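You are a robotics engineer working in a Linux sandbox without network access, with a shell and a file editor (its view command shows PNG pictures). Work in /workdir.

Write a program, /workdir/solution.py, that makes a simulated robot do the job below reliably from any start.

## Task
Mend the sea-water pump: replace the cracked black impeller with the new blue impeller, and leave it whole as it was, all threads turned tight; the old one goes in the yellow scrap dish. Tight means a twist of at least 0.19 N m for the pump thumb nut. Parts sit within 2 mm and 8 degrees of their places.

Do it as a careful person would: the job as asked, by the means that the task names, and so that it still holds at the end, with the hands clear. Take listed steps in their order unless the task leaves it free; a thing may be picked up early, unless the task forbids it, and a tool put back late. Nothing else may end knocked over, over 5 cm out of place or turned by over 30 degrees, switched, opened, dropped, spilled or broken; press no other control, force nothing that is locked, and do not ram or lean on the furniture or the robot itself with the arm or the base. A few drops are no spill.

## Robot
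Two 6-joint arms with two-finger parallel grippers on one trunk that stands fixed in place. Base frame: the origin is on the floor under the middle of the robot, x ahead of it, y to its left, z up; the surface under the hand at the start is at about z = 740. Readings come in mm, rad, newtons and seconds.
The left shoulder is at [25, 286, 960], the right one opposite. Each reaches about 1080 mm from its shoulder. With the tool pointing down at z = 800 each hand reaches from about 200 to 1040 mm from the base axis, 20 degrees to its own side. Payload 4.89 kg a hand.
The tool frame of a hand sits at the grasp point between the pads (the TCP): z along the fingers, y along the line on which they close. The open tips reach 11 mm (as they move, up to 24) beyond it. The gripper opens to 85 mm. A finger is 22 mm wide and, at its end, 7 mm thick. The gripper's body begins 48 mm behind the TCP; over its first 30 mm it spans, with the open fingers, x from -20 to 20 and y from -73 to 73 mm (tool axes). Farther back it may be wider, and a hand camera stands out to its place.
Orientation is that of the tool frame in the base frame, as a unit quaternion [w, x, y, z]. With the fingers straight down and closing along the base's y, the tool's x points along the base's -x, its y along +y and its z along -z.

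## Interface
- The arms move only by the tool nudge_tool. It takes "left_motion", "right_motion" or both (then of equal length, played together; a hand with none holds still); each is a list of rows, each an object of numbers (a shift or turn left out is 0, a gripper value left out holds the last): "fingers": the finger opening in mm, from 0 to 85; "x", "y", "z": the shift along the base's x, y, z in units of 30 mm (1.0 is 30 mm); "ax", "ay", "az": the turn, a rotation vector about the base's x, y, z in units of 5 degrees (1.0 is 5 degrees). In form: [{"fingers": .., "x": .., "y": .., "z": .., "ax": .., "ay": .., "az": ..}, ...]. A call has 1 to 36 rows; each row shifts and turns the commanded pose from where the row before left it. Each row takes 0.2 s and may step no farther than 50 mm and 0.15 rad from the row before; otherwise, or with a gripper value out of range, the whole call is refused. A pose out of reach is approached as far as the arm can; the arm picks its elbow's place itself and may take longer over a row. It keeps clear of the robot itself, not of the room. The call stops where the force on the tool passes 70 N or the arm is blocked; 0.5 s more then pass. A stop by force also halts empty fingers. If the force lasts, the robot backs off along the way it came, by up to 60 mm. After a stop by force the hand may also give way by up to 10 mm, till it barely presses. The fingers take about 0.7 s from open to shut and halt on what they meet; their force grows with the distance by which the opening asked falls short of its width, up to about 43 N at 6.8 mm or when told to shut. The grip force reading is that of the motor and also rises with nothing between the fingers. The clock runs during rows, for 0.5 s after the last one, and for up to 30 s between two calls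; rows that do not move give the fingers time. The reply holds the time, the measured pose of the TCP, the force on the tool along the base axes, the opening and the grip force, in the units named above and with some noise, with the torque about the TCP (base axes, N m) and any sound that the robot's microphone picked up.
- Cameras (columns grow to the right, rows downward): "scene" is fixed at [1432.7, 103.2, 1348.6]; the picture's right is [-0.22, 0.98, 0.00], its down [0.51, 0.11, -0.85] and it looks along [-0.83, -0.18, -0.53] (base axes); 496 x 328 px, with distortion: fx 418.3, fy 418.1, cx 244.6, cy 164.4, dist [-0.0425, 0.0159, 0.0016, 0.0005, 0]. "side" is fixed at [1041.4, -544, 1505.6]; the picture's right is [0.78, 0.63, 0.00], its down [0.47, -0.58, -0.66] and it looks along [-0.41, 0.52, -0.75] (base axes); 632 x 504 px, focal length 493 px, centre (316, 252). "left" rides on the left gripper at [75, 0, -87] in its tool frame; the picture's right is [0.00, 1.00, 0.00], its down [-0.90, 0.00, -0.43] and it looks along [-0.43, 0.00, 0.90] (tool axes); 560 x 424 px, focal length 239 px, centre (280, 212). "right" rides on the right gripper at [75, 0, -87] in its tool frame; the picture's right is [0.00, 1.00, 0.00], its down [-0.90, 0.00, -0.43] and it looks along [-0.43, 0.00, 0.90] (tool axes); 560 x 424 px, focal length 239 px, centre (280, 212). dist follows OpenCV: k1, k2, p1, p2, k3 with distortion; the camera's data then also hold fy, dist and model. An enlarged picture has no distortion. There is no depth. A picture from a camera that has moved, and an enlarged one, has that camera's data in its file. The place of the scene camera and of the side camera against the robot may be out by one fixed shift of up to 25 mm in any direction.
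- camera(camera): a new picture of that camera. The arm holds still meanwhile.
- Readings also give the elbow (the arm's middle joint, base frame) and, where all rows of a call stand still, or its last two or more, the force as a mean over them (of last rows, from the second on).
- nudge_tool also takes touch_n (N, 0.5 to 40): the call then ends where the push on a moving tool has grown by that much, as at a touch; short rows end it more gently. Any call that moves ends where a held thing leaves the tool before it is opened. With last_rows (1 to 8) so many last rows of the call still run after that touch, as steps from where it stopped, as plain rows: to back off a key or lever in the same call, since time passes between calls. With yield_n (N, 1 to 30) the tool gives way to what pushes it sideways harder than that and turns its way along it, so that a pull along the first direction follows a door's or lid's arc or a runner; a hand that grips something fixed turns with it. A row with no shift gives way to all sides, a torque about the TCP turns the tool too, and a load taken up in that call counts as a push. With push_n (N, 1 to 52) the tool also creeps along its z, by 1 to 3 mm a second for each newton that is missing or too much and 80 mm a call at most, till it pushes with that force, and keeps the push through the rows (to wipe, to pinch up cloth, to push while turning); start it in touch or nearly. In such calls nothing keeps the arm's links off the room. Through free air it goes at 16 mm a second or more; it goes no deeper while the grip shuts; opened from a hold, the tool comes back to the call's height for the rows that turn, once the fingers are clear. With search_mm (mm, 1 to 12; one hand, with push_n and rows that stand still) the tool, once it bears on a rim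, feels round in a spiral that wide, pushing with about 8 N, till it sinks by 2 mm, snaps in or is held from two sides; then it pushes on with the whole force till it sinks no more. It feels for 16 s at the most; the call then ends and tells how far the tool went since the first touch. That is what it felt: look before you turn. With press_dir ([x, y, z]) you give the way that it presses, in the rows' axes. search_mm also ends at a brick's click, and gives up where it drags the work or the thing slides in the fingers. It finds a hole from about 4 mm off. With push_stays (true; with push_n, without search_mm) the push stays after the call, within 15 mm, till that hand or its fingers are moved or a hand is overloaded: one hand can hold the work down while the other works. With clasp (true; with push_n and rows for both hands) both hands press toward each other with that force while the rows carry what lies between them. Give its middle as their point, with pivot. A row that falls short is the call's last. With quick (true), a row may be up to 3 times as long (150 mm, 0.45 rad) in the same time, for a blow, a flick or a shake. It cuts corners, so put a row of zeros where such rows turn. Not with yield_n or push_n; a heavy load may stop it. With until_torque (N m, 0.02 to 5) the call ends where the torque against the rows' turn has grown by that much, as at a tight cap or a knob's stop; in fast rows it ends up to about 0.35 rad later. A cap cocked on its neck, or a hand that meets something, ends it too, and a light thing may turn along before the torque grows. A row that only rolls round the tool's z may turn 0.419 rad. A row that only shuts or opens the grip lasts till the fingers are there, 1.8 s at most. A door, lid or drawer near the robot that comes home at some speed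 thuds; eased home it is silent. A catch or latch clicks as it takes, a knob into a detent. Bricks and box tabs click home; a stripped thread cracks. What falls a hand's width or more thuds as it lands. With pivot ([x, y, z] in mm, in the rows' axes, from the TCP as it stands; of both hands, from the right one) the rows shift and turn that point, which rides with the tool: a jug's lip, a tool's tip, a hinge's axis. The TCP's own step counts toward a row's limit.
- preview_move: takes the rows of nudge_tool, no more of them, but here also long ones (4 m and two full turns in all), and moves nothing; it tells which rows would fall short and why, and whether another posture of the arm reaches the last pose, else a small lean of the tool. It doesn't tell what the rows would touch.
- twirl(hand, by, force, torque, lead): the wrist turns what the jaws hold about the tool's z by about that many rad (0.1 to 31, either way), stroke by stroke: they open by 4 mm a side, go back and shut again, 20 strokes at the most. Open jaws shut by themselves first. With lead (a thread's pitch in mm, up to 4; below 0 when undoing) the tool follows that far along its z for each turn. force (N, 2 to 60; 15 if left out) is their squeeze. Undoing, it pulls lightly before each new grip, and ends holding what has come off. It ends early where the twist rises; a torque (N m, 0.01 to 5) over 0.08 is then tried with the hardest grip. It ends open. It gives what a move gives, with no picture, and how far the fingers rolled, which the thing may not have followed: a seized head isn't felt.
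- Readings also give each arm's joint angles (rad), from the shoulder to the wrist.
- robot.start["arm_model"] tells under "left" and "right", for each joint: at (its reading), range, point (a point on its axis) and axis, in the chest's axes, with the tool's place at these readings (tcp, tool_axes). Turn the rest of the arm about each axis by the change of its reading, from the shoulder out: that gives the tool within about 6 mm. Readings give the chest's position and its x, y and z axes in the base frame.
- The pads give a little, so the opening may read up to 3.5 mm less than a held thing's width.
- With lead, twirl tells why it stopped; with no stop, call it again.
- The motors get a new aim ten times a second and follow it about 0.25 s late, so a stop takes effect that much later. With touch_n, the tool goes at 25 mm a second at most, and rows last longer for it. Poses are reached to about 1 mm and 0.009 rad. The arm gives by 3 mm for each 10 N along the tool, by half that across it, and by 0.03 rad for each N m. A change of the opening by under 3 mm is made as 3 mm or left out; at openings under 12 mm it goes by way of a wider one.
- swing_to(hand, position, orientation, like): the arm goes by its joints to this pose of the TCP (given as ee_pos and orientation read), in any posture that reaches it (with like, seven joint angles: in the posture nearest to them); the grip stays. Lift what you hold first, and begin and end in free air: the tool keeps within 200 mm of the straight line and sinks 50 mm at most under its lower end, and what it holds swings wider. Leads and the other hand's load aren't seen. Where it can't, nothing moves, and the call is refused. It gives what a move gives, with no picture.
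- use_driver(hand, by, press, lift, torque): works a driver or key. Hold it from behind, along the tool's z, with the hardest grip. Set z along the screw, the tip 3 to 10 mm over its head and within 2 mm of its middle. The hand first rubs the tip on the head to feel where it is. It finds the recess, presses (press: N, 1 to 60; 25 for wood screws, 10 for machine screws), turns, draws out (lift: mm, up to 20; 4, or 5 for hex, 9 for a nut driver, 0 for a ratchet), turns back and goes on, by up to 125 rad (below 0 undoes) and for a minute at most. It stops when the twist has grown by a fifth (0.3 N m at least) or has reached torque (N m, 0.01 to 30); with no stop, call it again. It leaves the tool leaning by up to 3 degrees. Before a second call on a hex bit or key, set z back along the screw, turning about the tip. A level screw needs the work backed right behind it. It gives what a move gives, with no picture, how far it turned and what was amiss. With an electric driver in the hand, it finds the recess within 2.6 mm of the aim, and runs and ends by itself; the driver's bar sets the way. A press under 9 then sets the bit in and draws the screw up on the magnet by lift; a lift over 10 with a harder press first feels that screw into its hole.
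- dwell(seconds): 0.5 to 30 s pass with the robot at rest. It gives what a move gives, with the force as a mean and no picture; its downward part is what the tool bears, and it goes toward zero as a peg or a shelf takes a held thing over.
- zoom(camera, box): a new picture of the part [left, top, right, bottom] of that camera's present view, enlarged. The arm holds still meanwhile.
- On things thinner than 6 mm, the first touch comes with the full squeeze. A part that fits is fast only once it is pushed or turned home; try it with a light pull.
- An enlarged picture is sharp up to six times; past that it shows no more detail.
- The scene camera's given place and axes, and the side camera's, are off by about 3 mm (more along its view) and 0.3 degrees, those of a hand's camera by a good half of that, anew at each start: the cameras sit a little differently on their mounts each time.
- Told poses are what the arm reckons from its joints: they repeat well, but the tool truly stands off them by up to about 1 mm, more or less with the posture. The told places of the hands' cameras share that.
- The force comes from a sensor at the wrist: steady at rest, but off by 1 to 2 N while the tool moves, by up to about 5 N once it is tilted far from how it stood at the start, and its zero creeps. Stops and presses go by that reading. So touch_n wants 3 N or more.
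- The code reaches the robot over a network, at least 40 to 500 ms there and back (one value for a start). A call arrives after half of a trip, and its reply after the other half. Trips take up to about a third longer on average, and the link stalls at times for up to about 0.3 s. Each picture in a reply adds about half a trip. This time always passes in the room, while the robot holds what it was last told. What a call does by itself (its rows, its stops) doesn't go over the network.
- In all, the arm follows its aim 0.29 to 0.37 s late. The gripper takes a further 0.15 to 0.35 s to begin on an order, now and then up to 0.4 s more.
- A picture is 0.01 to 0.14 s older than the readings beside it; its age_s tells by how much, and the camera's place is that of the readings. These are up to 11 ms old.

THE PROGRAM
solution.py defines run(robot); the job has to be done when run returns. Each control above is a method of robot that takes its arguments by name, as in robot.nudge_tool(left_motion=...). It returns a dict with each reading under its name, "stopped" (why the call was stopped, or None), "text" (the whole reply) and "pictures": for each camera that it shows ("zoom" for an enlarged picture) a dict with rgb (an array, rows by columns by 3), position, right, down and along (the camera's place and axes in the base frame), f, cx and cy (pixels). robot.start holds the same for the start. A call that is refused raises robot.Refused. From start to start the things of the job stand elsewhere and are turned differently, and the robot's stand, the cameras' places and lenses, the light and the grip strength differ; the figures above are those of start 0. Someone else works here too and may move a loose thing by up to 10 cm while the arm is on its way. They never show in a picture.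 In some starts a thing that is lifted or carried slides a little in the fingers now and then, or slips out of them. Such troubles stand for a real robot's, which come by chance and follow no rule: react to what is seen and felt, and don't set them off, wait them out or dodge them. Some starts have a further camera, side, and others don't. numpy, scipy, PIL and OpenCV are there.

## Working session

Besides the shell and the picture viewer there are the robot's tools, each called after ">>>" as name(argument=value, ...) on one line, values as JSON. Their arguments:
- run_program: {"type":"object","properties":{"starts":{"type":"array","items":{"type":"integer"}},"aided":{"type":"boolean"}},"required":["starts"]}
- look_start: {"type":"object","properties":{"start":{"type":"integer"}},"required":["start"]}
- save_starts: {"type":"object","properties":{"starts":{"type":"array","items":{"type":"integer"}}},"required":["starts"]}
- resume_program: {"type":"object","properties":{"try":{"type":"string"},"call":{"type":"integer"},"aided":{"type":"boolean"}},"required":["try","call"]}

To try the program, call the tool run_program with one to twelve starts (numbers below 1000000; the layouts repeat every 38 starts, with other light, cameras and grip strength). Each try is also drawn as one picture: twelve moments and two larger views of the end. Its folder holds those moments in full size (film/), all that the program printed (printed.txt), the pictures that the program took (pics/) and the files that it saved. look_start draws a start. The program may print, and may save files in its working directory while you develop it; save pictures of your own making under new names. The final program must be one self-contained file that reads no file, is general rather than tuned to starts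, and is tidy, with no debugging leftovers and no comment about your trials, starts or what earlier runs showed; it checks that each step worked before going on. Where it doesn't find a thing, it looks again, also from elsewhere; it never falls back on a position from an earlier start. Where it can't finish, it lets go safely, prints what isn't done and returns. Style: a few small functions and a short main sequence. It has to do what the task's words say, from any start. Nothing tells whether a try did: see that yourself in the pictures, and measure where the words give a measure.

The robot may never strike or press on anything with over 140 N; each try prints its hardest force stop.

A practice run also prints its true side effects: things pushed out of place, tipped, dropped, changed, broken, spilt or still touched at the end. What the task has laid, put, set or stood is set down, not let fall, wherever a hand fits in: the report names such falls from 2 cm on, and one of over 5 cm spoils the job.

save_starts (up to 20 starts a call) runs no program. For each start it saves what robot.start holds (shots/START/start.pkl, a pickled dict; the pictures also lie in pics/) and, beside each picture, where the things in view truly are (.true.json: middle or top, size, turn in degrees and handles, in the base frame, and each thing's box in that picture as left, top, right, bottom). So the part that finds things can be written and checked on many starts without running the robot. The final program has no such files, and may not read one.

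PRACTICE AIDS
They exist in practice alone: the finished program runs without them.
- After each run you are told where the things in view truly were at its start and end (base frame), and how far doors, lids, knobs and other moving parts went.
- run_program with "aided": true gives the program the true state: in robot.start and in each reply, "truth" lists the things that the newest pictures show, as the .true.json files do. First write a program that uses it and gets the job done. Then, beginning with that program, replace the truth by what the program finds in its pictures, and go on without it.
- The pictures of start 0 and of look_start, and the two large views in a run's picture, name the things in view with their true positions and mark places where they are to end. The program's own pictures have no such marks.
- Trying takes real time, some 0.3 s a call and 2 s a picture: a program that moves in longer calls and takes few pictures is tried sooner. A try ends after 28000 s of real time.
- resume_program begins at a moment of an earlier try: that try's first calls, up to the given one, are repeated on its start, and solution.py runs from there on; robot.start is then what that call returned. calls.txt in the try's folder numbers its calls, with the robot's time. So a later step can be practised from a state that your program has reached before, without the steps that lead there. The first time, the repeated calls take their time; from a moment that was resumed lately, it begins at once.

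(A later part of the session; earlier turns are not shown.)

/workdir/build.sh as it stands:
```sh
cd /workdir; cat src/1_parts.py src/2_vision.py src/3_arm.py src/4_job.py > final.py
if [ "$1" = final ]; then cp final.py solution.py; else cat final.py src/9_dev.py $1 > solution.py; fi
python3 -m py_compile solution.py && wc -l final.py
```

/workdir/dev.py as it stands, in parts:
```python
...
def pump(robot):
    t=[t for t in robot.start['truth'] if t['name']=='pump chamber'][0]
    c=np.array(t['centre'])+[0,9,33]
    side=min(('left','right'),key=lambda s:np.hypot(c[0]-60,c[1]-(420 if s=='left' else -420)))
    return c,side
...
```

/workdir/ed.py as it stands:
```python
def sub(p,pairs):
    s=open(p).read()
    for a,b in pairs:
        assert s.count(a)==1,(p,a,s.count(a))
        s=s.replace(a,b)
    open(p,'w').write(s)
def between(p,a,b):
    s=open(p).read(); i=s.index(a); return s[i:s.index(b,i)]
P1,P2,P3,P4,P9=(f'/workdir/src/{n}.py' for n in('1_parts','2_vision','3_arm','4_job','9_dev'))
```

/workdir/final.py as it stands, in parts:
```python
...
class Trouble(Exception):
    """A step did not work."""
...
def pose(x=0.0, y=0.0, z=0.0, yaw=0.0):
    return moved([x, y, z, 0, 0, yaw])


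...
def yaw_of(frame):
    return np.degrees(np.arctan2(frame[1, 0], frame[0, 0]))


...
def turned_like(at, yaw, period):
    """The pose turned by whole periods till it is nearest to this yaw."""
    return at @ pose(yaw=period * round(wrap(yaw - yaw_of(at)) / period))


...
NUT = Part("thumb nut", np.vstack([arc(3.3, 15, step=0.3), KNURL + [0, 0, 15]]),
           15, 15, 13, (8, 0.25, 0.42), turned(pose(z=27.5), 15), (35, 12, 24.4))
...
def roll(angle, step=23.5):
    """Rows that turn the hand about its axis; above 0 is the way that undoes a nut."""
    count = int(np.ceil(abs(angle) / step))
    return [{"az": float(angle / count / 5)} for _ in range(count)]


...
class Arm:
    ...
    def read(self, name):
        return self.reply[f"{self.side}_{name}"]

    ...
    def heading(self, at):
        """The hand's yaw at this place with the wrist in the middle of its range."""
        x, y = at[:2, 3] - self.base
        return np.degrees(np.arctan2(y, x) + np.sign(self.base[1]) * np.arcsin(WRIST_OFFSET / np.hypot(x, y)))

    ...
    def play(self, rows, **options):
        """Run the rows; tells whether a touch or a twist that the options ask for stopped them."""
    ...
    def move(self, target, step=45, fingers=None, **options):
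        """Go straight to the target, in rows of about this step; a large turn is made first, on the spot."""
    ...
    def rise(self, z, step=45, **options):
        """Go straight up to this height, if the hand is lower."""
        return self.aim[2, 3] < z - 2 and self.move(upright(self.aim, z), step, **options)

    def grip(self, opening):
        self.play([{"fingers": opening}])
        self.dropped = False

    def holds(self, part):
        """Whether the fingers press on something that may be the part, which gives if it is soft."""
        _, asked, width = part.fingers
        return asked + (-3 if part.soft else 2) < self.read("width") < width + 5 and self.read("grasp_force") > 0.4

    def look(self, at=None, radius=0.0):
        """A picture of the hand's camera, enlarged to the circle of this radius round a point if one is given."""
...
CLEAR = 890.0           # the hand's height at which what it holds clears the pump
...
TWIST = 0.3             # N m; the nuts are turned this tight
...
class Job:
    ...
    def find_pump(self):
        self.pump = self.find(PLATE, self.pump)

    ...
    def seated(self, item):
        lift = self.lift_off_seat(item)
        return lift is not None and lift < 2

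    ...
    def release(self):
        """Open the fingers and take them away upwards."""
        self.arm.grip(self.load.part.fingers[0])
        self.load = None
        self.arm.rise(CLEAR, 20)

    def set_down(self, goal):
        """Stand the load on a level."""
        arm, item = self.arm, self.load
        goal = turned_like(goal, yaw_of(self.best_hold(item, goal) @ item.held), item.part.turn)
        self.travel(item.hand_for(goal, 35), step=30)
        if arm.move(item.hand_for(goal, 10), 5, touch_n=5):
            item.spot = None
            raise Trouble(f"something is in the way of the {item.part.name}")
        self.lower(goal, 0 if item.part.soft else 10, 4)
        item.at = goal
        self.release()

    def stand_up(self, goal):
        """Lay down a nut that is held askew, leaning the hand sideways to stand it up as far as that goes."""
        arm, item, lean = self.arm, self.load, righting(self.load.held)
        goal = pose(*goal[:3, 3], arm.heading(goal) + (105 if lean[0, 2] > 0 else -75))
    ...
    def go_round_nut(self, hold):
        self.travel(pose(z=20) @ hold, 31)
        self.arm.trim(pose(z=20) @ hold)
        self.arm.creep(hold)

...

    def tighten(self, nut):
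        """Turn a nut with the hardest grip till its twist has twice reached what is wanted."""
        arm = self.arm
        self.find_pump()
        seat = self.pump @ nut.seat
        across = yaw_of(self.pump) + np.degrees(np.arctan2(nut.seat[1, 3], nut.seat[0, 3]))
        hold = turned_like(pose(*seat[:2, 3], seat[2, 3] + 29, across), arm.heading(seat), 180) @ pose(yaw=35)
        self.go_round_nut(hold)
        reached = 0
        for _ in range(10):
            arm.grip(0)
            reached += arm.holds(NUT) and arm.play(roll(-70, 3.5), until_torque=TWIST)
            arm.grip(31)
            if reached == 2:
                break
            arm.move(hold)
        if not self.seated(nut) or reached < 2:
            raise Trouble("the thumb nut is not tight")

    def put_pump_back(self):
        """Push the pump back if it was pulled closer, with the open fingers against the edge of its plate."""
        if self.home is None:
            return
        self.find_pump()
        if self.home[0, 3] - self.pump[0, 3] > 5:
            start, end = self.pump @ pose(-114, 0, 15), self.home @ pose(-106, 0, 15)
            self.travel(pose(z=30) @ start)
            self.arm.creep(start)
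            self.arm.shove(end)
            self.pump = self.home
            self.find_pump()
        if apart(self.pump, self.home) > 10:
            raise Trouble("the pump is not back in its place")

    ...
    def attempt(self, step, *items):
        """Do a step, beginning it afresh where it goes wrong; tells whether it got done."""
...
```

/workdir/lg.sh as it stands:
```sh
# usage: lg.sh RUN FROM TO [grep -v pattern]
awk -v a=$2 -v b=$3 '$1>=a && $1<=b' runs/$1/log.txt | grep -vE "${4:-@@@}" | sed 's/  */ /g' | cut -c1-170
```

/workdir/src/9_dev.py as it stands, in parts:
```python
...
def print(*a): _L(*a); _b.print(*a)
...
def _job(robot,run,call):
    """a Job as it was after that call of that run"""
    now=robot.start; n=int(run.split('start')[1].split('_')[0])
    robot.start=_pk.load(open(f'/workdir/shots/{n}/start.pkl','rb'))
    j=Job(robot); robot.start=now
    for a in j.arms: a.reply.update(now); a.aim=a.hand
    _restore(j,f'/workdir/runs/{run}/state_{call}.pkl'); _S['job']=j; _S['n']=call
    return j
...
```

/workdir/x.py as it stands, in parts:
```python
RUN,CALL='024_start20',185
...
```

```bash
cd /workdir; grep -n "tighten\|screw_on" runs/038_start32/log.txt | head; a=$(grep "> tighten" runs/038_start32/log.txt | head -1 | awk '{print $1}'); sh lg.sh 038_start32 $a 482 'find|match|lift_off' | head -130
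```

```text
791: 320  636.1    > screw_on <879.0 -124.3 826.0 y15.1>
827: 343  709.9    < screw_on None 
885: 362  738.1    > screw_on <845.4 -182.7 826.0 y15.1>
921: 385  817.4    < screw_on None 
979: 404  844.9    > screw_on <811.6 -124.2 826.0 y0.1>
1015: 427  923.5    < screw_on None 
1026: 430  925.3 > attempt tighten thumb nut0
1027: 430  925.3  > tighten thumb nut0
1054: 446  948.3  < tighten None 
1055: 446  948.3 > attempt tighten thumb nut1
 430 925.3 < put_on None 
 430 925.3 > attempt tighten thumb nut0
 430 925.3 > tighten thumb nut0
 431 927.5 . r 1 [85] [865.2, -143.4, 890.2] y0.6 F[0.3, 0.8, 1.4] T-0.02 w85.1 g0.0 e[-0.5,-0.1,0.2] s0 
 432 927.5 > go_round_nut <811.8 -123.8 855.0 y5.1>
 433 930.1 . r 2 [31] [811.9, -124.0, 890.0] y5.7 F[1.6, -0.1, 0.4] T-0.01 w31.4 g0.0 e[0.1,-0.2,0.0] s29 
 434 931.2 . r 1 [31] [812.0, -124.0, 875.5] y5.7 F[0.8, 0.6, 0.8] T-0.01 w31.4 g0.0 e[0.2,-0.2,0.5] s15 
 435 933.0 . r 5 {'touch_n': 6} [812.1, -124.1, 855.0] y5.3 F[0.4, 0.1, -0.1] T0.0 w31.4 g0.1 e[0.3,-0.3,0.0] s4 
 436 934.5 . r 1 [0] [812.1, -124.5, 855.1] y5.3 F[1.1, -1.6, 0.6] T0.02 w24.4 g45.4 e[0.3,-0.7,0.1] s0 
 437 937.5 . r 20 {'until_torque': 0.3} [812.1, -124.8, 855.3] y-10.8 F[0.4, 0.1, 1.7] T-0.14 w24.4 g44.5 STOP the torque grew by the amount asked; the 
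 437 937.5 TRUE pump thumb nut (812, -125, 833, 67, 0)
 438 938.9 . r 1 [31] [812.1, -124.8, 855.3] y-10.1 F[0.8, 0.7, 1.6] T0.0 w31.4 g0.1 e[0.0,0.0,0.0] s0 
 439 940.2 . r 2 [811.7, -123.7, 855.1] y5.4 F[0.2, 0.3, 0.0] T-0.01 w31.4 g0.1 e[-0.1,0.1,0.1] s1 
 440 941.6 . r 1 [0] [811.7, -124.4, 855.5] y5.4 F[0.6, -2.2, 0.1] T-0.02 w24.8 g44.4 e[-0.1,-0.6,0.5] s0 
 441 943.9 . r 20 {'until_torque': 0.3} [811.7, -124.4, 855.4] y-10.0 F[-0.5, -0.3, 0.6] T-0.29 w24.1 g44.3 STOP the torque grew by the amount asked; the 
 442 945.4 . r 1 [31] [811.7, -124.4, 855.4] y-9.2 F[0.2, 0.3, 0.5] T-0.02 w31.4 g0.0 e[0.0,0.0,0.0] s0 
 443 946.4 . r 1 [811.5, -124.6, 889.4] y-9.2 F[0.7, 0.7, 0.2] T-0.03 w31.4 g0.0 e[-0.2,-0.2,-0.6] s35 
 444 948.3 . r 2 [85] [865.6, -143.8, 889.9] y0.6 F[-0.3, 0.0, 0.4] T0.0 w85.1 g0.0 e[-0.0,-0.5,-0.1] s29 
 446 948.3 < tighten None 
 446 948.3 > attempt tighten thumb nut1
 446 948.3 > tighten thumb nut1
 447 950.5 . r 1 [85] [865.6, -143.8, 889.9] y0.6 F[-0.2, 0.1, 0.5] T-0.01 w85.1 g0.1 e[-0.0,-0.4,-0.1] s0 
 448 950.5 > go_round_nut <845.6 -182.5 855.0 y125.1>
 449 953.4 . r 7 [31] [845.6, -182.0, 889.3] y126.0 F[1.1, 1.1, 0.7] T-0.01 w30.7 g0.1 e[-0.0,0.5,-0.7] s44 
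 450 954.4 . r 1 [31] [845.8, -182.2, 874.9] y125.9 F[0.5, 0.4, 0.4] T-0.01 w30.7 g0.0 e[0.2,0.3,-0.1] s15 
 451 956.3 . r 5 {'touch_n': 6} [845.8, -182.2, 855.0] y125.4 F[0.8, 0.6, 1.4] T0.01 w30.7 g0.0 e[0.2,0.3,-0.0] s4 
 452 957.7 . r 1 [0] [845.1, -182.5, 855.1] y125.4 F[-2.5, -1.0, 1.8] T-0.01 w24.4 g44.8 e[-0.5,-0.0,0.1] s0 
 453 961.7 . r 20 {'until_torque': 0.3} [845.3, -182.4, 855.0] y94.3 F[-0.6, -0.2, 0.7] T-0.26 w24.1 g44.8 STOP the torque grew by the amount asked; the 
 453 961.7 TRUE pump thumb nut (845, -183, 833, -70, 0)
 454 963.6 . r 1 [31] [845.2, -182.3, 855.0] y94.9 F[-0.1, 0.1, 0.6] T0.0 w31.4 g0.1 e[-0.1,0.1,0.0] s0 
 455 965.2 . r 4 [846.0, -182.0, 854.9] y125.5 F[0.6, 0.8, 0.4] T0.0 w31.4 g0.0 e[0.4,0.5,-0.1] s0 
 456 966.7 . r 1 [0] [844.9, -182.6, 854.9] y125.5 F[-2.8, -1.6, 2.4] T-0.02 w24.1 g44.7 e[-0.7,-0.1,-0.1] s0 
 457 967.9 . r 20 {'until_torque': 0.3} [845.2, -182.8, 854.8] y122.2 F[0.0, 0.1, 0.6] T-0.31 w24.1 g44.8 STOP the torque grew by the amount asked; the 
 457 967.9 TRUE pump thumb nut (845, -183, 833, -73, 0)
 458 970.0 . r 1 [31] [845.1, -182.8, 854.8] y123.1 F[0.5, 0.5, 0.5] T-0.03 w31.4 g0.0 e[-0.1,0.0,0.0] s0 
 459 971.1 . r 1 [845.4, -182.8, 890.0] y123.1 F[1.0, 0.3, 0.6] T-0.02 w31.4 g0.1 e[0.2,0.0,0.0] s35 
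 460 973.3 . r 7 [85] [865.3, -143.5, 890.3] y0.5 F[1.0, 0.4, 0.3] T-0.02 w85.1 g0.0 e[-0.3,-0.0,0.3] s44 
 462 973.3 < tighten None 
 462 973.3 > attempt tighten thumb nut2
 462 973.3 > tighten thumb nut2
 463 975.5 . r 1 [85] [865.3, -143.4, 890.0] y0.6 F[1.4, 0.5, 0.5] T-0.02 w85.1 g0.0 e[-0.1,0.1,0.0] s0 
 464 975.5 > go_round_nut <879.2 -123.9 855.0 y65.1>
 465 978.5 . r 4 [31] [879.3, -124.0, 890.0] y65.9 F[0.5, 0.4, 0.0] T0.01 w31.4 g0.1 e[0.1,-0.1,0.0] s24 
 466 979.5 . r 1 [31] [879.4, -124.0, 874.5] y65.9 F[1.1, 0.4, 0.3] T0.0 w31.4 g0.0 e[0.2,-0.1,-0.5] s15 
 467 981.4 . r 5 {'touch_n': 6} [879.6, -123.9, 854.9] y65.3 F[0.7, 1.0, 0.8] T-0.01 w31.4 g0.1 e[0.4,0.0,-0.1] s4 
 468 982.8 . r 1 [0] [879.4, -123.8, 855.0] y65.3 F[0.3, 0.6, 0.7] T-0.05 w24.4 g44.4 e[0.2,0.1,0.0] s0 
 469 984.2 . r 20 {'until_torque': 0.3} [879.5, -123.8, 855.0] y58.8 F[1.2, 0.9, 1.2] T-0.25 w24.1 g44.8 STOP the torque grew by the amount asked; the 
 469 984.2 TRUE pump thumb nut (879, -125, 833, 74, 0)
 470 986.4 . r 1 [31] [879.5, -123.8, 855.0] y59.5 F[1.1, 0.9, 1.0] T0.01 w31.4 g0.0 e[0.0,0.0,0.0] s0 
 471 987.4 . r 1 [879.5, -123.7, 855.0] y65.5 F[0.0, -0.3, 1.0] T0.0 w31.4 g0.1 e[0.3,0.2,0.0] s0 
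 472 988.8 . r 1 [0] [879.5, -123.7, 855.1] y65.5 F[-0.4, -0.1, 1.0] T-0.08 w24.8 g45.4 e[0.3,0.2,0.1] s0 
 473 990.3 . r 20 {'until_torque': 0.3} [879.6, -123.7, 855.1] y58.2 F[1.3, 0.5, 1.5] T-0.26 w24.1 g44.9 STOP the torque grew by the amount asked; the 
 474 992.2 . r 1 [31] [879.6, -123.6, 855.1] y58.8 F[1.3, 0.6, 1.3] T0.0 w31.4 g0.0 e[0.0,0.1,0.0] s0 
 475 993.4 . r 1 [879.3, -123.5, 890.7] y58.8 F[1.2, 0.6, 1.0] T-0.02 w31.4 g0.2 e[-0.3,0.2,0.7] s35 
 476 995.0 . r 4 [85] [865.0, -143.5, 889.7] y0.5 F[1.5, 1.0, 0.6] T-0.02 w85.1 g0.1 e[-0.4,-0.0,-0.3] s24 
 478 995.0 < tighten None 
 478 995.0 > attempt put_pump_back
 478 995.0 > put_pump_back
 478 995.0 < put_pump_back None pump <845.4 -143.6 749.0 y0.1>
 478 995.0 > attempt scrap old impeller
 478 995.0 > scrap old impeller
 478 995.0 > in_dish old impeller
 479 998.5 . r 7 [85] [564.2, -139.5, 889.8] y0.6 F[1.2, 1.4, 0.2] T-0.04 w85.1 g0.1 e[-1.3,-0.1,-0.2] s43 
 481 998.5 < in_dish True 
 481 998.5 < scrap None 
 481 998.5 > attempt withdraw
 481 998.5 > withdraw
 482 1001.7 . r 6 [85] [364.7, -139.9, 1029.5] y0.6 F[1.2, 0.1, 0.3] T-0.02 w85.1 g0.1 e[-0.8,-0.5,-0.5] s41 
 482 1001.7 < withdraw None 
 482 1001.7 The pump is mended.
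```

```bash
cd /workdir && for s in 32 34 35 24; do echo == $s; grep -B7 -E "chamber has slid" runs/038_start$s/log.txt | sed 's/  */ /g' | cut -c1-170; done
```

```text
== 32
 251 526.9 < find_pump None pump <845.0 -143.9 749.0 y-0.1>
 252 528.8 . r 2 [843.7, -152.8, 889.6] y-0.2 F[1.0, -0.1, -3.7] T-0.01 w75.2 g44.4 e[-0.7,0.5,-0.4] s11 
 252 528.8 TRUE pump chamber (844, -153, 871, -175, 1)
 253 529.9 . r 1 [843.9, -153.1, 873.4] y-0.2 F[1.3, 0.3, -3.8] T0.02 w75.2 g44.9 e[-0.5,0.2,-0.1] s17 
 253 529.9 TRUE pump chamber (845, -154, 855, -175, 1)
 253 529.9 > check_hold
 254 529.9 match chamber r 4 (<840.1 -143.2 846.9 y5.6 t2.1> 0.25) 0.2s
 254 529.9 Trouble: the chamber has slid in the fingers.
== 34
 209 494.0 < find_pump None pump <844.0 55.3 749.0 y-0.2>
 210 496.4 . l 2 [844.4, 45.4, 890.3] y-0.2 F[0.9, 0.3, -4.7] T0.01 w75.6 g41.1 e[-0.1,-0.5,0.3] s11 
 210 496.4 TRUE pump chamber (844, 46, 878, -180, 0)
 211 497.6 . l 1 [844.9, 45.5, 874.6] y-0.2 F[0.2, 0.0, -4.3] T0.01 w75.2 g40.8 e[0.4,-0.4,0.6] s16 
 211 497.6 TRUE pump chamber (845, 45, 858, -178, 0)
 211 497.6 > check_hold
 212 497.6 match chamber r 4 (<844.0 54.8 845.0 y1.7 t0.4> 0.76) 0.3s
 212 497.6 Trouble: the chamber has slid in the fingers.
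== 35
 208 431.2 < find_pump None pump <793.6 -145.6 749.0 y0.0>
 209 433.0 . r 2 [793.4, -154.5, 890.0] y0.1 F[0.0, 0.2, -4.2] T-0.01 w75.3 g49.4 e[-0.3,0.5,0.0] s11 
 209 433.0 TRUE pump chamber (794, -155, 872, -179, 0)
 210 433.9 . r 1 [793.5, -154.6, 873.4] y0.1 F[-0.4, 0.0, -4.6] T0.01 w75.3 g48.7 e[-0.2,0.4,-0.4] s16 
 210 433.9 TRUE pump chamber (795, -155, 856, -179, 0)
 210 433.9 > check_hold
 211 433.9 match chamber r 4 (<789.3 -147.4 847.4 y0.7 t1.1> 0.35) 0.2s
 211 433.9 Trouble: the chamber has slid in the fingers.
== 24
 210 433.9 < find_pump None pump <794.4 5.2 749.0 y-0.1>
 211 435.6 . l 2 [793.7, -4.8, 890.4] y-0.1 F[0.3, 0.7, -5.2] T-0.02 w75.1 g41.7 e[-0.4,-0.6,0.4] s11 
 211 435.6 TRUE pump chamber (795, -5, 873, -178, 1)
 212 436.6 . l 1 [793.9, -4.7, 873.9] y-0.1 F[-0.1, 0.7, -4.8] T0.0 w75.1 g41.0 e[-0.2,-0.5,-0.1] s16 
 212 436.6 TRUE pump chamber (795, -5, 856, -178, 1)
 212 436.6 > check_hold
 213 436.6 match chamber r 4 (<794.2 4.0 843.5 y2.0 t0.4> 0.68) 0.2s
 213 436.6 Trouble: the chamber has slid in the fingers.
```

```bash
cd /workdir && sh lg.sh 038_start32 346 388 'find|lift_off' | cut -c1-150; grep -n "does not go on" -B25 runs/038_start32/log.txt | sed 's/  */ /g' | cut -c1-170
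```

```text
 346 711.5 match thumb nut r 6 (<878.5 -124.2 826.7 y1.3> 0.91) 0.2s
 346 711.5 < put_on None 
 346 711.5 > attempt put_on thumb nut1
 346 711.5 > put_on thumb nut1
 346 711.5 > pick_up thumb nut1
 347 714.5 . r 5 [85] [695.3, -14.8, 890.0] y0.3 F[1.0, 0.1, -0.1] T0.01 w84.8 g0.1 e[-0.4,-0.4,0.0] s43 
 348 714.5 loose thumb nut (749.00) [675.65 -14.44] (<675.8 -14.3 749.0 y1.0> 0.90) 1.3s
 348 714.5 > grasp thumb nut1 <675.8 -14.3 749.0 y1.0>
 348 714.5 > best_hold thumb nut1 <675.8 -14.3 749.0 y1.0>
 348 714.5 < best_hold <675.8 -14.3 776.5 y0.0> 
 349 717.8 . r 1 [35] [675.7, -15.0, 889.9] y0.3 F[1.1, 0.2, 0.2] T0.01 w35.3 g0.0 e[-0.1,-0.7,-0.1] s20 
 350 722.1 . r 17 {'touch_n': 6} [675.7, -14.2, 806.5] y0.3 F[1.6, 0.9, 0.6] T0.02 w35.3 g0.1 e[-0.1,0.1,-0.0] s5 
 351 722.1 match thumb nut r 4 (<675.5 -14.2 749.0 y0.9> 0.77) 0.1s
 352 724.8 . r 7 {'touch_n': 6} [676.0, -14.3, 776.6] y-0.1 F[-0.3, 0.6, 1.0] T0.01 w35.3 g0.1 e[0.2,-0.0,0.1] s4 
 353 726.4 . r 1 [12] [676.0, -14.2, 776.7] y-0.1 F[-0.3, 1.0, 1.5] T0.01 w24.8 g45.4 e[0.2,0.1,0.2] s0 
 353 726.4 < grasp None 
 354 728.3 . r 5 [675.7, -14.2, 890.0] y-0.1 F[0.4, 0.7, -0.6] T-0.01 w24.8 g44.7 e[-0.1,0.1,-0.0] s23 
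 354 728.3 TRUE pump thumb nut (675, -15, 870, 94, 0)
 354 728.3 < pick_up None held <-0.2 0.0 -27.7 y1.1 t0.2>
 354 728.3 > install
 355 730.7 . r 8 [865.7, -143.5, 890.1] y-0.1 F[0.3, 0.2, 0.3] T0.0 w24.8 g44.6 e[0.4,0.4,0.1] s29 
 355 730.7 TRUE pump thumb nut (865, -144, 870, 94, 0)
 356 730.7 match pump r 20 (<845.4 -143.7 749.0 y-179.9> 0.80) 0.3s
 357 732.8 . r 3 [845.3, -182.7, 889.6] y13.7 F[1.8, 1.2, -0.1] T0.0 w24.8 g45.0 e[-0.3,-0.0,-0.4] s15 
 357 732.8 TRUE pump thumb nut (844, -183, 870, 108, 0)
 358 733.8 . r 1 [845.5, -182.6, 876.8] y13.7 F[0.7, 0.0, 0.4] T-0.01 w24.8 g43.9 e[-0.1,0.1,0.1] s13 
 358 733.8 TRUE pump thumb nut (845, -183, 857, 108, 0)
 358 733.8 TRUE pump thumb nut (815, -16, 756, 88, 0)
 358 733.8 > check_hold
 359 733.8 match thumb nut r 4 (<844.5 -182.2 849.7 y0.8 t0.3> 0.82) 0.1s
 359 733.8 < check_hold None held <-0.9 0.6 -27.1 y2.1 t0.5>
 360 735.3 . r 1 [846.9, -183.0, 871.3] y12.7 F[0.7, 0.2, 0.6] T0.0 w24.8 g45.1 e[0.5,0.1,0.2] s6 
 360 735.3 TRUE pump thumb nut (846, -184, 851, 107, 0)
 360 735.3 TRUE pump thumb nut (879, -125, 833, 78, 0)
 361 736.4 . r 1 [846.6, -183.2, 867.0] y12.7 F[1.1, 0.9, 0.7] T0.01 w24.8 g44.5 e[0.2,-0.1,-0.1] s4 
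 361 736.4 TRUE pump thumb nut (846, -184, 847, 107, 0)
 361 736.4 > lower <845.4 -182.7 831.2 y15.1> 3 4
 362 738.1 . r 6 {'touch_n': 4} [846.6, -182.9, 860.7] y12.7 F[0.4, 0.5, 0.2] T-0.02 w24.8 g44.4 STOP the force on the tool changed by as much 
 362 738.1 TRUE pump thumb nut (846, -184, 841, 109, 0)
 362 738.1 < lower 2.36 
 362 738.1 > screw_on <845.4 -182.7 826.0 y15.1>
 363 741.5 . r 10 [31] [846.4, -183.0, 862.2] y-152.3 F[1.2, 0.7, 0.4] T0.01 w31.7 g0.1 e[-0.2,-0.1,2.4] s1 
 363 741.5 TRUE pump thumb nut (845, -184, 839, -53, 0)
 364 745.4 . r 15 [845.3, -182.3, 861.1] y167.5 F[1.0, 0.9, 0.2] T0.0 w31.7 g0.1 e[-0.1,0.4,2.1] s1 
 365 750.6 . r 15 [22] {'until_torque': 0.13} [845.1, -183.3, 860.6] y-152.5 F[-1.5, -2.7, 0.7] T0.02 w24.4 g17.0 e[-0.3,-0.6,1.6] s0 
 365 750.6 TRUE pump thumb nut (845, -184, 839, -14, 0)
 365 750.6 TRUE pump thumb nut (815, -16, 756, 88, 0)
 366 752.5 . r 1 [31] [845.1, -183.3, 860.6] y-152.6 F[0.6, 1.3, 0.6] T0.0 w30.7 g0.2 e[-0.3,-0.6,1.6] s0 
 367 756.4 . r 15 [845.0, -182.2, 861.4] y167.5 F[1.2, 0.5, 0.2] T-0.01 w30.7 g0.0 e[-0.4,0.5,2.4] s0 
 368 761.4 . r 15 [22] {'until_torque': 0.13} [844.9, -183.5, 860.5] y-152.5 F[-1.4, -2.8, 1.1] T0.03 w24.8 g17.1 e[-0.5,-0.8,1.5] s0 
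 368 761.4 TRUE pump thumb nut (845, -184, 838, 25, 0)
 368 761.4 TRUE pump thumb nut (879, -125, 833, 78, 0)
 369 763.3 . r 1 [31] [844.9, -183.5, 860.5] y-152.7 F[0.9, 1.0, 1.2] T0.01 w31.4 g0.1 e[-0.5,-0.8,1.5] s0 
 370 767.1 . r 15 [845.1, -182.4, 861.5] y167.6 F[1.0, -0.1, 0.5] T0.0 w31.4 g0.1 e[-0.3,0.3,2.5] s0 
 371 772.2 . r 15 [22] {'until_torque': 0.13} [844.9, -183.3, 860.8] y-152.5 F[-1.0, -3.3, 0.4] T0.03 w24.1 g17.1 e[-0.5,-0.6,1.8] s0 
 371 772.2 TRUE pump thumb nut (845, -184, 837, 72, 0)
 372 774.1 . r 1 [31] [845.7, -182.1, 861.7] y-152.2 F[1.3, 0.1, 1.0] T-0.02 w30.7 g0.1 e[0.3,0.6,2.7] s0 
 373 777.9 . r 15 [845.6, -182.7, 861.6] y167.5 F[0.8, 0.7, 0.9] T0.0 w30.7 g0.2 e[0.2,0.0,2.6] s0 
 374 783.5 . r 15 [22] {'until_torque': 0.13} [845.3, -183.2, 860.7] y-152.5 F[0.9, 0.6, 0.6] T0.02 w24.8 g16.5 e[-0.1,-0.5,1.7] s0 
 374 783.5 TRUE pump thumb nut (845, -184, 836, 111, 0)
 375 785.9 . r 1 [31] [845.4, -182.5, 861.3] y-152.5 F[1.0, 0.4, 1.0] T-0.02 w30.7 g0.1 e[-0.0,0.2,2.3] s0 
 376 789.7 . r 15 [845.2, -182.2, 861.0] y167.5 F[0.4, 0.0, 1.4] T-0.03 w30.7 g0.0 e[-0.2,0.5,2.0] s0 
 377 795.4 . r 15 [22] {'until_torque': 0.13} [845.3, -183.0, 860.4] y-152.6 F[-2.4, -1.8, 1.2] T0.01 w24.8 g17.0 e[-0.1,-0.3,1.4] s0 
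 377 795.4 TRUE pump thumb nut (845, -184, 835, 153, 0)
 378 797.3 . r 1 [31] [845.3, -182.9, 861.2] y-152.7 F[0.8, 0.7, -0.1] T-0.01 w30.7 g0.0 e[-0.1,-0.2,2.2] s0 
 379 801.1 . r 15 [845.2, -182.8, 861.2] y167.5 F[1.0, 0.3, 0.2] T0.0 w30.7 g0.0 e[-0.2,-0.1,2.2] s0 
 380 805.6 . r 15 [22] {'until_torque': 0.13} [845.3, -183.1, 860.1] y-152.5 F[1.1, -0.4, 1.2] T0.02 w24.1 g17.1 e[-0.1,-0.4,1.1] s0 
 380 805.6 TRUE pump thumb nut (845, -184, 834, -167, 0)
 380 805.6 TRUE pump thumb nut (815, -16, 756, 88, 0)
 381 807.0 . r 1 [31] [845.2, -183.4, 861.0] y-152.6 F[0.9, 0.8, 1.1] T-0.01 w31.7 g0.0 e[-0.2,-0.7,2.0] s0 
 382 810.9 . r 15 [845.1, -183.1, 861.4] y167.7 F[0.3, 0.9, 0.9] T-0.01 w31.7 g0.1 e[-0.3,-0.4,2.4] s0 
 383 814.8 . r 15 [22] {'until_torque': 0.13} [845.1, -183.3, 860.9] y-88.7 F[1.2, -0.2, 0.7] T-0.07 w24.1 g15.8 STOP the torque grew by the amount as
 383 814.8 TRUE pump thumb nut (845, -184, 833, -44, 0)
 383 814.8 TRUE pump thumb nut (879, -125, 833, 78, 0)
 384 816.2 . r 1 [31] [845.1, -183.3, 860.9] y-87.5 F[0.9, -0.5, 0.4] T-0.02 w30.7 g0.0 e[0.0,0.0,0.0] s0 
 385 817.4 . r 2 [845.0, -183.1, 890.1] y-87.5 F[0.8, 0.4, 0.3] T-0.02 w30.7 g0.1 e[-0.1,0.2,0.1] s15 
 385 817.4 < screw_on None 
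 385 817.4 < install None 
 386 819.3 . r 5 [85] [865.2, -143.7, 890.2] y1.1 F[0.0, -0.5, 1.6] T-0.02 w85.1 g0.0 e[-0.2,0.0,0.2] s44 
 387 819.3 match pump r 20 (<845.4 -143.6 749.0 y-179.9> 0.86) 0.3s
 388 819.3 match thumb nut r 6 (<845.3 -182.5 826.2 y0.5> 0.96) 0.2s
 388 819.3 < put_on None 
 388 819.3 > attempt put_on thumb nut0
 388 819.3 > put_on thumb nut0
 388 819.3 > pick_up thumb nut0
524- 222 464.0 > install
525- 222 464.0 > find pump <845.5 -143.9 749.0 y0.1>
526- 223 466.2 . r 7 [864.4, -143.8, 889.6] y0.2 F[0.1, -0.9, -4.9] T0.02 w75.6 g44.9 e[-1.1,0.1,-0.4] s27 
527- 223 466.2 TRUE pump chamber (865, -144, 878, -180, 0)
528- 224 466.2 match pump r 20 (<845.3 -143.8 749.0 y-0.0> 0.62) 0.3s
529- 224 466.2 < find <845.3 -143.8 749.0 y-0.0> 
530- 224 466.2 < find_pump None pump <845.3 -143.8 749.0 y-0.0>
531- 225 468.2 . r 2 [843.7, -153.3, 889.6] y0.2 F[0.4, 0.2, -4.2] T0.0 w75.6 g44.4 e[-1.2,-0.1,-0.4] s11 
532- 225 468.2 TRUE pump chamber (844, -154, 878, -180, 0)
533- 226 469.3 . r 1 [844.1, -153.1, 874.1] y0.2 F[0.0, 0.4, -4.7] T0.01 w75.6 g45.0 e[-0.8,0.1,0.3] s16 
534- 226 469.3 TRUE pump chamber (844, -154, 863, -180, 0)
535- 226 469.3 > check_hold
536- 227 469.3 match chamber r 4 (<844.2 -143.3 850.0 y0.1 t0.3> 0.76) 0.3s
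537- 227 469.3 < check_hold None held <0.1 9.9 -24.0 y-0.1 t0.3>
538- 228 470.9 . r 1 [844.2, -153.1, 868.2] y0.2 F[0.9, 0.3, -4.5] T0.01 w75.6 g44.7 e[-1.0,0.6,0.2] s6 
539- 228 470.9 TRUE pump chamber (845, -154, 857, -180, 0)
540- 229 471.9 . r 1 [845.4, -153.8, 863.8] y0.2 F[0.8, 0.6, -4.1] T0.01 w75.6 g44.8 e[0.2,-0.1,-0.2] s4 
541- 229 471.9 TRUE pump chamber (846, -154, 852, -180, 0)
542- 229 471.9 > lower <845.3 -143.8 795.0 y-0.0> 3 4
543- 230 477.4 . r 25 {'touch_n': 4} [845.6, -153.8, 824.7] y0.2 F[0.7, 0.4, -1.7] T0.0 w75.6 g44.4 STOP the force on the tool changed by as much 
544- 230 477.4 TRUE pump chamber (845, -154, 808, 180, 0)
545- 230 477.4 < lower 5.67 
546- 230 477.4 > feel_in <845.3 -143.8 795.0 y-0.0>
547- 231 494.8 . r 1 {'push_n': 8, 'search_mm': 3} [845.2, -153.4, 824.0] y-3.4 F[12.6, 3.5, -0.7] T-0.33 w75.2 g44.6 e[-0.4,0.4,-0.7] s0 ['the right tool went since the 
548- 231 494.8 < feel_in 4.97 
549: 231 494.8 Trouble: the chamber does not go on.
```

```bash
cd /workdir && for s in 30 31 32 33 34 35 36 37 17 22 24 25; do echo -n "$s: "; grep -E "until_torque': 0.3" runs/038_start$s/log.txt | sed -E 's/.* y([-0-9.]+) F.* T([-0-9.]+) w.* g[0-9.]+ (STOP)?.*/\2\3/' | sed 's/STOP/*/' | tr '\n' ' '; echo; done; ls runs/038_start32/state_4*; cat > x8.py <<'EOF'
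def _run(robot):
    j=_job(robot,RUN,CALL); arm=j.arm
    for nut in j.nuts:
        j.find_pump(); seat=j.pump@nut.seat
        across = yaw_of(j.pump) + np.degrees(np.arctan2(nut.seat[1, 3], nut.seat[0, 3]))
        hold = turned_like(pose(*seat[:2, 3], seat[2, 3] + 29, across), arm.heading(seat), 180) @ pose(yaw=-20)
        j.go_round_nut(hold); arm.grip(0); out=[]
        for k in range(16):
            arm.play(roll(1.5)); arm.look()
            T=[t for t in arm.reply['truth'] if t['name']=='pump thumb nut' and np.linalg.norm(np.array(t['centre'][:2])-seat[:2,3])<8]
            out.append(f"{arm.read('ft_torque')[2]:.2f}@{T[0]['yaw']:.0f}" if T else str(arm.read('ft_torque')[2]))
        print(' '.join(out)); arm.grip(31); arm.rise(CLEAR)
EOF
(echo "RUN,CALL='038_start32',482"; cat x8.py) > x.py; sh build.sh x.py
```

```text
30: -0.2* -0.17* -0.18* -0.13* -0.22* -0.19* 
31: -0.12* -0.24* -0.2* -0.21* -0.23* -0.22* 
32: -0.14* -0.29* -0.26* -0.31* -0.25* -0.26* 
33: -0.25* -0.15* -0.23* -0.21* -0.21* -0.23* 
34: -0.17* -0.26* -0.22* -0.24* -0.23* -0.28* 
35: -0.25* -0.26* -0.1* -0.14* -0.27* -0.24* 
36: -0.24* -0.16* -0.19* -0.18* -0.25* -0.25* 
37: -0.25* -0.27* -0.26* -0.19* -0.08* -0.23* 
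17: -0.24* -0.29* -0.28* -0.28* -0.35* -0.36* 
22: -0.22* -0.22* -0.22* -0.17* -0.22* -0.2* 
24: -0.2* -0.29* -0.13* -0.13* -0.12* -0.14* 
25: -0.27* -0.22* -0.24* -0.27* -0.25* -0.24* 
runs/038_start32/state_430.pkl
runs/038_start32/state_446.pkl
runs/038_start32/state_462.pkl
runs/038_start32/state_478.pkl
runs/038_start32/state_481.pkl
runs/038_start32/state_482.pkl
1005 final.py
```

>>> resume_program(try="038_start32", call=482, aided=true)

```text
start 32: the program ran to its end; ended at 1106 s after 120 calls; force stops 0; side effects: none; picture: runs/039_start32/film.png
truly, at the start (base frame, mm): new blue impeller middle [722.0, -14.0, 760.0], turned 123.0 degrees; pump chamber middle [845.0, -154.0, 808.0], turned 180.0 degrees; pump cover middle [845.0, -154.0, 830.0], turned 180.0 degrees; pump thumb nut middle [845.0, -184.0, 833.0], turned 180.0 degrees; pump thumb nut middle [879.0, -126.0, 833.0], turned 180.0 degrees; pump thumb nut middle [811.0, -126.0, 833.0], turned 180.0 degrees; yellow scrap dish inside top [545.0, -140.0, 753.0], turned 180.0 degrees; pump leaflet middle [799.0, -413.0, 873.0], turned 178.0 degrees; yellow scrap dish middle [545.0, -140.0, 761.0], turned 180.0 degrees
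truly, at the end (base frame, mm): new blue impeller middle [846.0, -144.0, 806.0], turned -180.0 degrees; pump chamber middle [845.0, -154.0, 808.0], turned -180.0 degrees; pump cover middle [846.0, -154.0, 830.0], turned -180.0 degrees; pump thumb nut middle [846.0, -183.0, 833.0], turned -48.0 degrees; pump thumb nut middle [879.0, -125.0, 833.0], turned 96.0 degrees; pump thumb nut middle [812.0, -125.0, 833.0], turned 77.0 degrees; cracked black impeller middle [546.0, -139.0, 764.0], turned -120.0 degrees; yellow scrap dish inside top [545.0, -140.0, 753.0], turned 180.0 degrees; pump pedestal middle [846.0, -144.0, 793.0], turned -180.0 degrees; pump kit board middle [845.0, -120.0, 744.0], turned 180.0 degrees; pump leaflet middle [799.0, -413.0, 873.0], turned 178.0 degrees; yellow scrap dish middle [545.0, -140.0, 761.0], turned 180.0 degrees
-0.15@66 -0.14@66 -0.12@66 -0.09@66 -0.10@66 -0.10@66 -0.17@66 -0.23@67 -0.29@67 -0.29@69 -0.25@70 -0.22@71 -0.22@73 -0.18@74 -0.19@76 -0.21@77
-0.22@-71 -0.25@-70 -0.23@-68 -0.22@-67 -0.21@-65 -0.14@-64 -0.20@-62 -0.16@-61 -0.17@-59 -0.17@-58 -0.13@-56 -0.11@-55 -0.09@-53 -0.08@-52 -0.08@-50 -0.07@-48
-0.24@75 -0.25@76 -0.23@77 -0.12@79 -0.19@80 -0.16@82 -0.10@83 -0.12@84 -0.15@86 -0.14@87 -0.15@89 -0.13@90 -0.07@92 -0.10@93 -0.05@94 -0.08@96
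```

```bash
cd /workdir && cat > x8.py <<'EOF'
def _run(robot):
    j=_job(robot,RUN,CALL); arm=j.arm
    for nut,reps,lim in zip(j.nuts,(3,1,1),(2,.33,.33)):
        j.find_pump(); seat=j.pump@nut.seat
        across = yaw_of(j.pump) + np.degrees(np.arctan2(nut.seat[1, 3], nut.seat[0, 3]))
        hold = turned_like(pose(*seat[:2, 3], seat[2, 3] + 29, across), arm.heading(seat), 180) @ pose(yaw=35)
        j.go_round_nut(hold)
        def rd():
            arm.look()
            T=[t for t in arm.reply['truth'] if t['name']=='pump thumb nut' and np.linalg.norm(np.array(t['centre'][:2])-seat[:2,3])<8]
            return f"{arm.read('ft_torque')[2]:.2f}@{T[0]['yaw']:.0f}" if T else str(arm.read('ft_torque')[2])
        for r in range(reps):
            arm.move(hold); out=[rd()]; arm.grip(0); out+=['G',rd()]
            for k in range(17):
                arm.play(roll(-4)); t=arm.read('ft_torque')[2]; heard='heard' in arm.reply['text']; out.append(f'{t:.2f}/'+rd()+('HEARD' if heard else ''))
                if abs(t)>lim: break
            arm.grip(31); out+=['O',rd()]
            print(' '.join(out))
        if reps==1:
            arm.grip(0); out=[]
            for k in range(12): arm.play(roll(1.5)); out.append(rd())
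            print('back',' '.join(out)); arm.grip(31)
        arm.rise(CLEAR)
    print('pump',j.pump[:2,3],yaw_of(j.pump))
EOF
(echo "RUN,CALL='038_start32',430"; cat x8.py) > x.py; sh build.sh x.py
```

```text
1005 final.py
```

>>> resume_program(try="038_start32", call=430, aided=true)

```text
start 32: the program ran to its end; ended at 1105 s after 224 calls; force stops 0; side effects: none; picture: runs/040_start32/film.png
truly, at the start (base frame, mm): new blue impeller middle [722.0, -14.0, 760.0], turned 123.0 degrees; pump chamber middle [845.0, -154.0, 808.0], turned 180.0 degrees; pump cover middle [845.0, -154.0, 830.0], turned 180.0 degrees; pump thumb nut middle [845.0, -184.0, 833.0], turned 180.0 degrees; pump thumb nut middle [879.0, -126.0, 833.0], turned 180.0 degrees; pump thumb nut middle [811.0, -126.0, 833.0], turned 180.0 degrees; yellow scrap dish inside top [545.0, -140.0, 753.0], turned 180.0 degrees; pump leaflet middle [799.0, -413.0, 873.0], turned 178.0 degrees; yellow scrap dish middle [545.0, -140.0, 761.0], turned 180.0 degrees
truly, at the end (base frame, mm): new blue impeller middle [845.0, -144.0, 806.0], turned -180.0 degrees; pump chamber middle [845.0, -154.0, 808.0], turned 180.0 degrees; pump cover middle [846.0, -154.0, 830.0], turned 180.0 degrees; pump thumb nut middle [845.0, -183.0, 833.0], turned -60.0 degrees; pump thumb nut middle [879.0, -125.0, 833.0], turned 89.0 degrees; pump thumb nut middle [812.0, -125.0, 833.0], turned 45.0 degrees; cracked black impeller middle [546.0, -139.0, 764.0], turned -120.0 degrees; yellow scrap dish inside top [545.0, -139.0, 753.0], turned 180.0 degrees; pump pedestal middle [845.0, -144.0, 793.0], turned 180.0 degrees; pump kit board middle [845.0, -120.0, 744.0], turned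 180.0 degrees; pump leaflet middle [799.0, -413.0, 873.0], turned 178.0 degrees; yellow scrap dish middle [545.0, -139.0, 761.0], turned 180.0 degrees
-0.01@84 G 0.09@84 0.15/0.15@80 0.22/0.22@76 0.31/0.31@72 0.31/0.31@68 0.32/0.32@64 0.42/0.42@61 0.46/0.46@57 0.44/0.44@55 0.36/0.36@54 0.28/0.28@54 0.24/0.24@54 0.13/0.13@54 0.06/0.06@54 0.16/0.16@54 0.37/0.37@53 0.41/0.41@53 0.35/0.35@53 O -0.02@52
-0.02@52 G 0.01@52 0.45/0.45@52 0.39/0.39@52 0.33/0.33@51 0.26/0.26@51 0.18/0.18@51 0.08/0.08@51 0.16/0.16@51 0.34/0.34@51 0.44/0.44@50 0.41/0.41@50 0.33/0.33@49 0.25/0.25@49 0.15/0.15@49 0.10/0.10@49 0.18/0.18@49 0.38/0.38@49 0.44/0.44@48 O 0.00@48
-0.01@48 G -0.08@48 0.34/0.34@48 0.44/0.44@48 0.40/0.40@47 0.31/0.31@47 0.27/0.27@47 0.18/0.18@47 0.09/0.09@47 0.15/0.15@47 0.32/0.32@46 0.45/0.45@46 0.38/0.38@46 0.32/0.32@45 0.25/0.25@45 0.16/0.16@45 0.09/0.09@45 0.20/0.20@45 0.37/0.37@45 O -0.01@45
0.00@-43 G -0.01@-42 0.09/0.09@-46 0.05/0.05@-50 0.13/0.13@-54 0.17/0.17@-57 0.22/0.22@-61 0.24/0.24@-64 0.28/0.28@-67 0.32/0.32@-70 0.35/0.35@-74 O -0.02@-74
back -0.23@-74 -0.23@-73 -0.26@-72 -0.29@-71 -0.23@-70 -0.24@-68 -0.21@-67 -0.25@-66 -0.20@-64 -0.17@-63 -0.17@-61 -0.16@-60
-0.01@78 G 0.01@78 0.29/0.29@77 0.34/0.34@74 O -0.01@73
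back -0.25@74 -0.26@75 -0.23@76 -0.26@78 -0.16@79 -0.19@80 -0.20@82 -0.18@83 -0.18@85 -0.17@86 -0.14@88 -0.13@89
pump [ 845.71 -143.3 ] -0.016614137606622767
```

```bash
cd /workdir && python3 - <<'EOF'
from ed import *
old=between(P4,'    def tighten(self, nut):','    def put_pump_back')
new='''    def tighten(self, nut):
        self.find_pump()
        seat = self.pump @ nut.seat
        across = yaw_of(self.pump) + np.degrees(np.arctan2(nut.seat[1, 3], nut.seat[0, 3]))
        hold = turned_like(pose(*seat[:2, 3], seat[2, 3] + 29, across), self.arm.heading(seat), 180) @ pose(yaw=35)
        self.go_round_nut(hold)
        if not any(self.twist_nut(hold) for _ in range(6)) or not self.seated(nut):
            raise Trouble("the thumb nut is not tight")

'''
sub(P4,[(old,new),('''        arm.rise(CLEAR, 20)

    # ------------------------------------------------------------ the steps
''','''        arm.rise(CLEAR, 20)

    def twist_nut(self, hold):
        """Turn a nut with the hardest grip, a little at a time; tells whether it twice bore the twist wanted."""
        arm, reached = self.arm, 0
        arm.move(hold)
        unloaded = arm.read("ft_torque")[2]
        arm.grip(0)
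        for _ in range(17):
            if reached < 2 and arm.holds(NUT):
                arm.play(roll(-4))
                reached += arm.read("ft_torque")[2] - unloaded > TWIST
        arm.grip(31)
        return reached == 2

    # ------------------------------------------------------------ the steps
''')])
EOF
cat > x8.py <<'EOF'
def _run(robot):
    j=_job(robot,RUN,CALL); arm=j.arm
    for nut in j.nuts: print(j.attempt(j.tighten,nut))
    for nut in j.nuts:
        j.find_pump(); seat=j.pump@nut.seat
        across = yaw_of(j.pump) + np.degrees(np.arctan2(nut.seat[1, 3], nut.seat[0, 3]))
        hold = turned_like(pose(*seat[:2, 3], seat[2, 3] + 29, across), arm.heading(seat), 180) @ pose(yaw=-20)
        j.go_round_nut(hold); arm.grip(0); out=[]
        for k in range(16):
            arm.play(roll(1.5)); arm.look()
            T=[t for t in arm.reply['truth'] if t['name']=='pump thumb nut' and np.linalg.norm(np.array(t['centre'][:2])-seat[:2,3])<8]
            out.append(f"{arm.read('ft_torque')[2]:.2f}@{T[0]['yaw']:.0f}" if T else str(arm.read('ft_torque')[2]))
        print(' '.join(out)); arm.grip(31); arm.rise(CLEAR)
EOF
c=$(grep "> attempt tighten" runs/038_start24/log.txt | head -1 | awk '{print $1}'); echo $c; (echo "RUN,CALL='038_start24',$c"; cat x8.py) > x.py; sh build.sh x.py
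```

```text
388
1008 final.py
```

>>> resume_program(try="038_start24", call=388, aided=true)

```text
start 24: the program ran to its end; ended at 966 s after 171 calls; force stops 0; side effects: none; picture: runs/041_start24/film.png
truly, at the start (base frame, mm): new blue impeller middle [604.0, 71.0, 760.0], turned 127.0 degrees; pump chamber middle [795.0, -4.0, 808.0], turned 180.0 degrees; pump cover middle [795.0, -4.0, 830.0], turned 180.0 degrees; pump thumb nut middle [795.0, -34.0, 833.0], turned 180.0 degrees; pump thumb nut middle [829.0, 24.0, 833.0], turned 180.0 degrees; pump thumb nut middle [761.0, 24.0, 833.0], turned 180.0 degrees; yellow scrap dish inside top [495.0, 10.0, 753.0], turned 180.0 degrees; pump leaflet middle [741.0, -266.0, 873.0], turned 176.0 degrees; yellow scrap dish middle [495.0, 10.0, 761.0], turned 180.0 degrees; pump pedestal middle [795.0, 5.0, 793.0], turned 180.0 degrees
truly, at the end (base frame, mm): new blue impeller middle [793.0, 5.0, 806.0], turned 120.0 degrees; pump chamber middle [794.0, -4.0, 808.0], turned 180.0 degrees; pump cover middle [793.0, -4.0, 830.0], turned 180.0 degrees; pump thumb nut middle [794.0, -34.0, 833.0], turned 105.0 degrees; pump thumb nut middle [827.0, 24.0, 833.0], turned 73.0 degrees; pump thumb nut middle [760.0, 25.0, 833.0], turned 77.0 degrees; cracked black impeller middle [494.0, 10.0, 764.0], turned 180.0 degrees; yellow scrap dish inside top [494.0, 10.0, 753.0], turned 180.0 degrees; pump pedestal middle [794.0, 5.0, 793.0], turned 180.0 degrees; pump kit board middle [794.0, 30.0, 744.0], turned 180.0 degrees; pump leaflet middle [741.0, -266.0, 873.0], turned 176.0 degrees; yellow scrap dish middle [494.0, 10.0, 761.0], turned 180.0 degrees
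True
True
True
-0.10@64 -0.13@64 -0.07@64 -0.15@64 -0.17@64 -0.25@64 -0.27@65 -0.32@66 -0.22@67 -0.30@68 -0.18@70 -0.28@71 -0.27@72 -0.19@74 -0.13@75 -0.14@76
-0.26@82 -0.30@84 -0.27@85 -0.25@87 -0.20@88 -0.20@90 -0.24@91 -0.22@93 -0.18@94 -0.13@96 -0.14@97 -0.13@99 -0.13@100 -0.10@102 -0.10@103 -0.11@105
-0.36@53 -0.40@53 -0.43@55 -0.33@56 -0.37@57 -0.34@59 -0.38@60 -0.41@61 -0.30@63 -0.28@64 -0.23@66 -0.32@68 -0.23@69 -0.25@71 -0.17@72 -0.21@73
```

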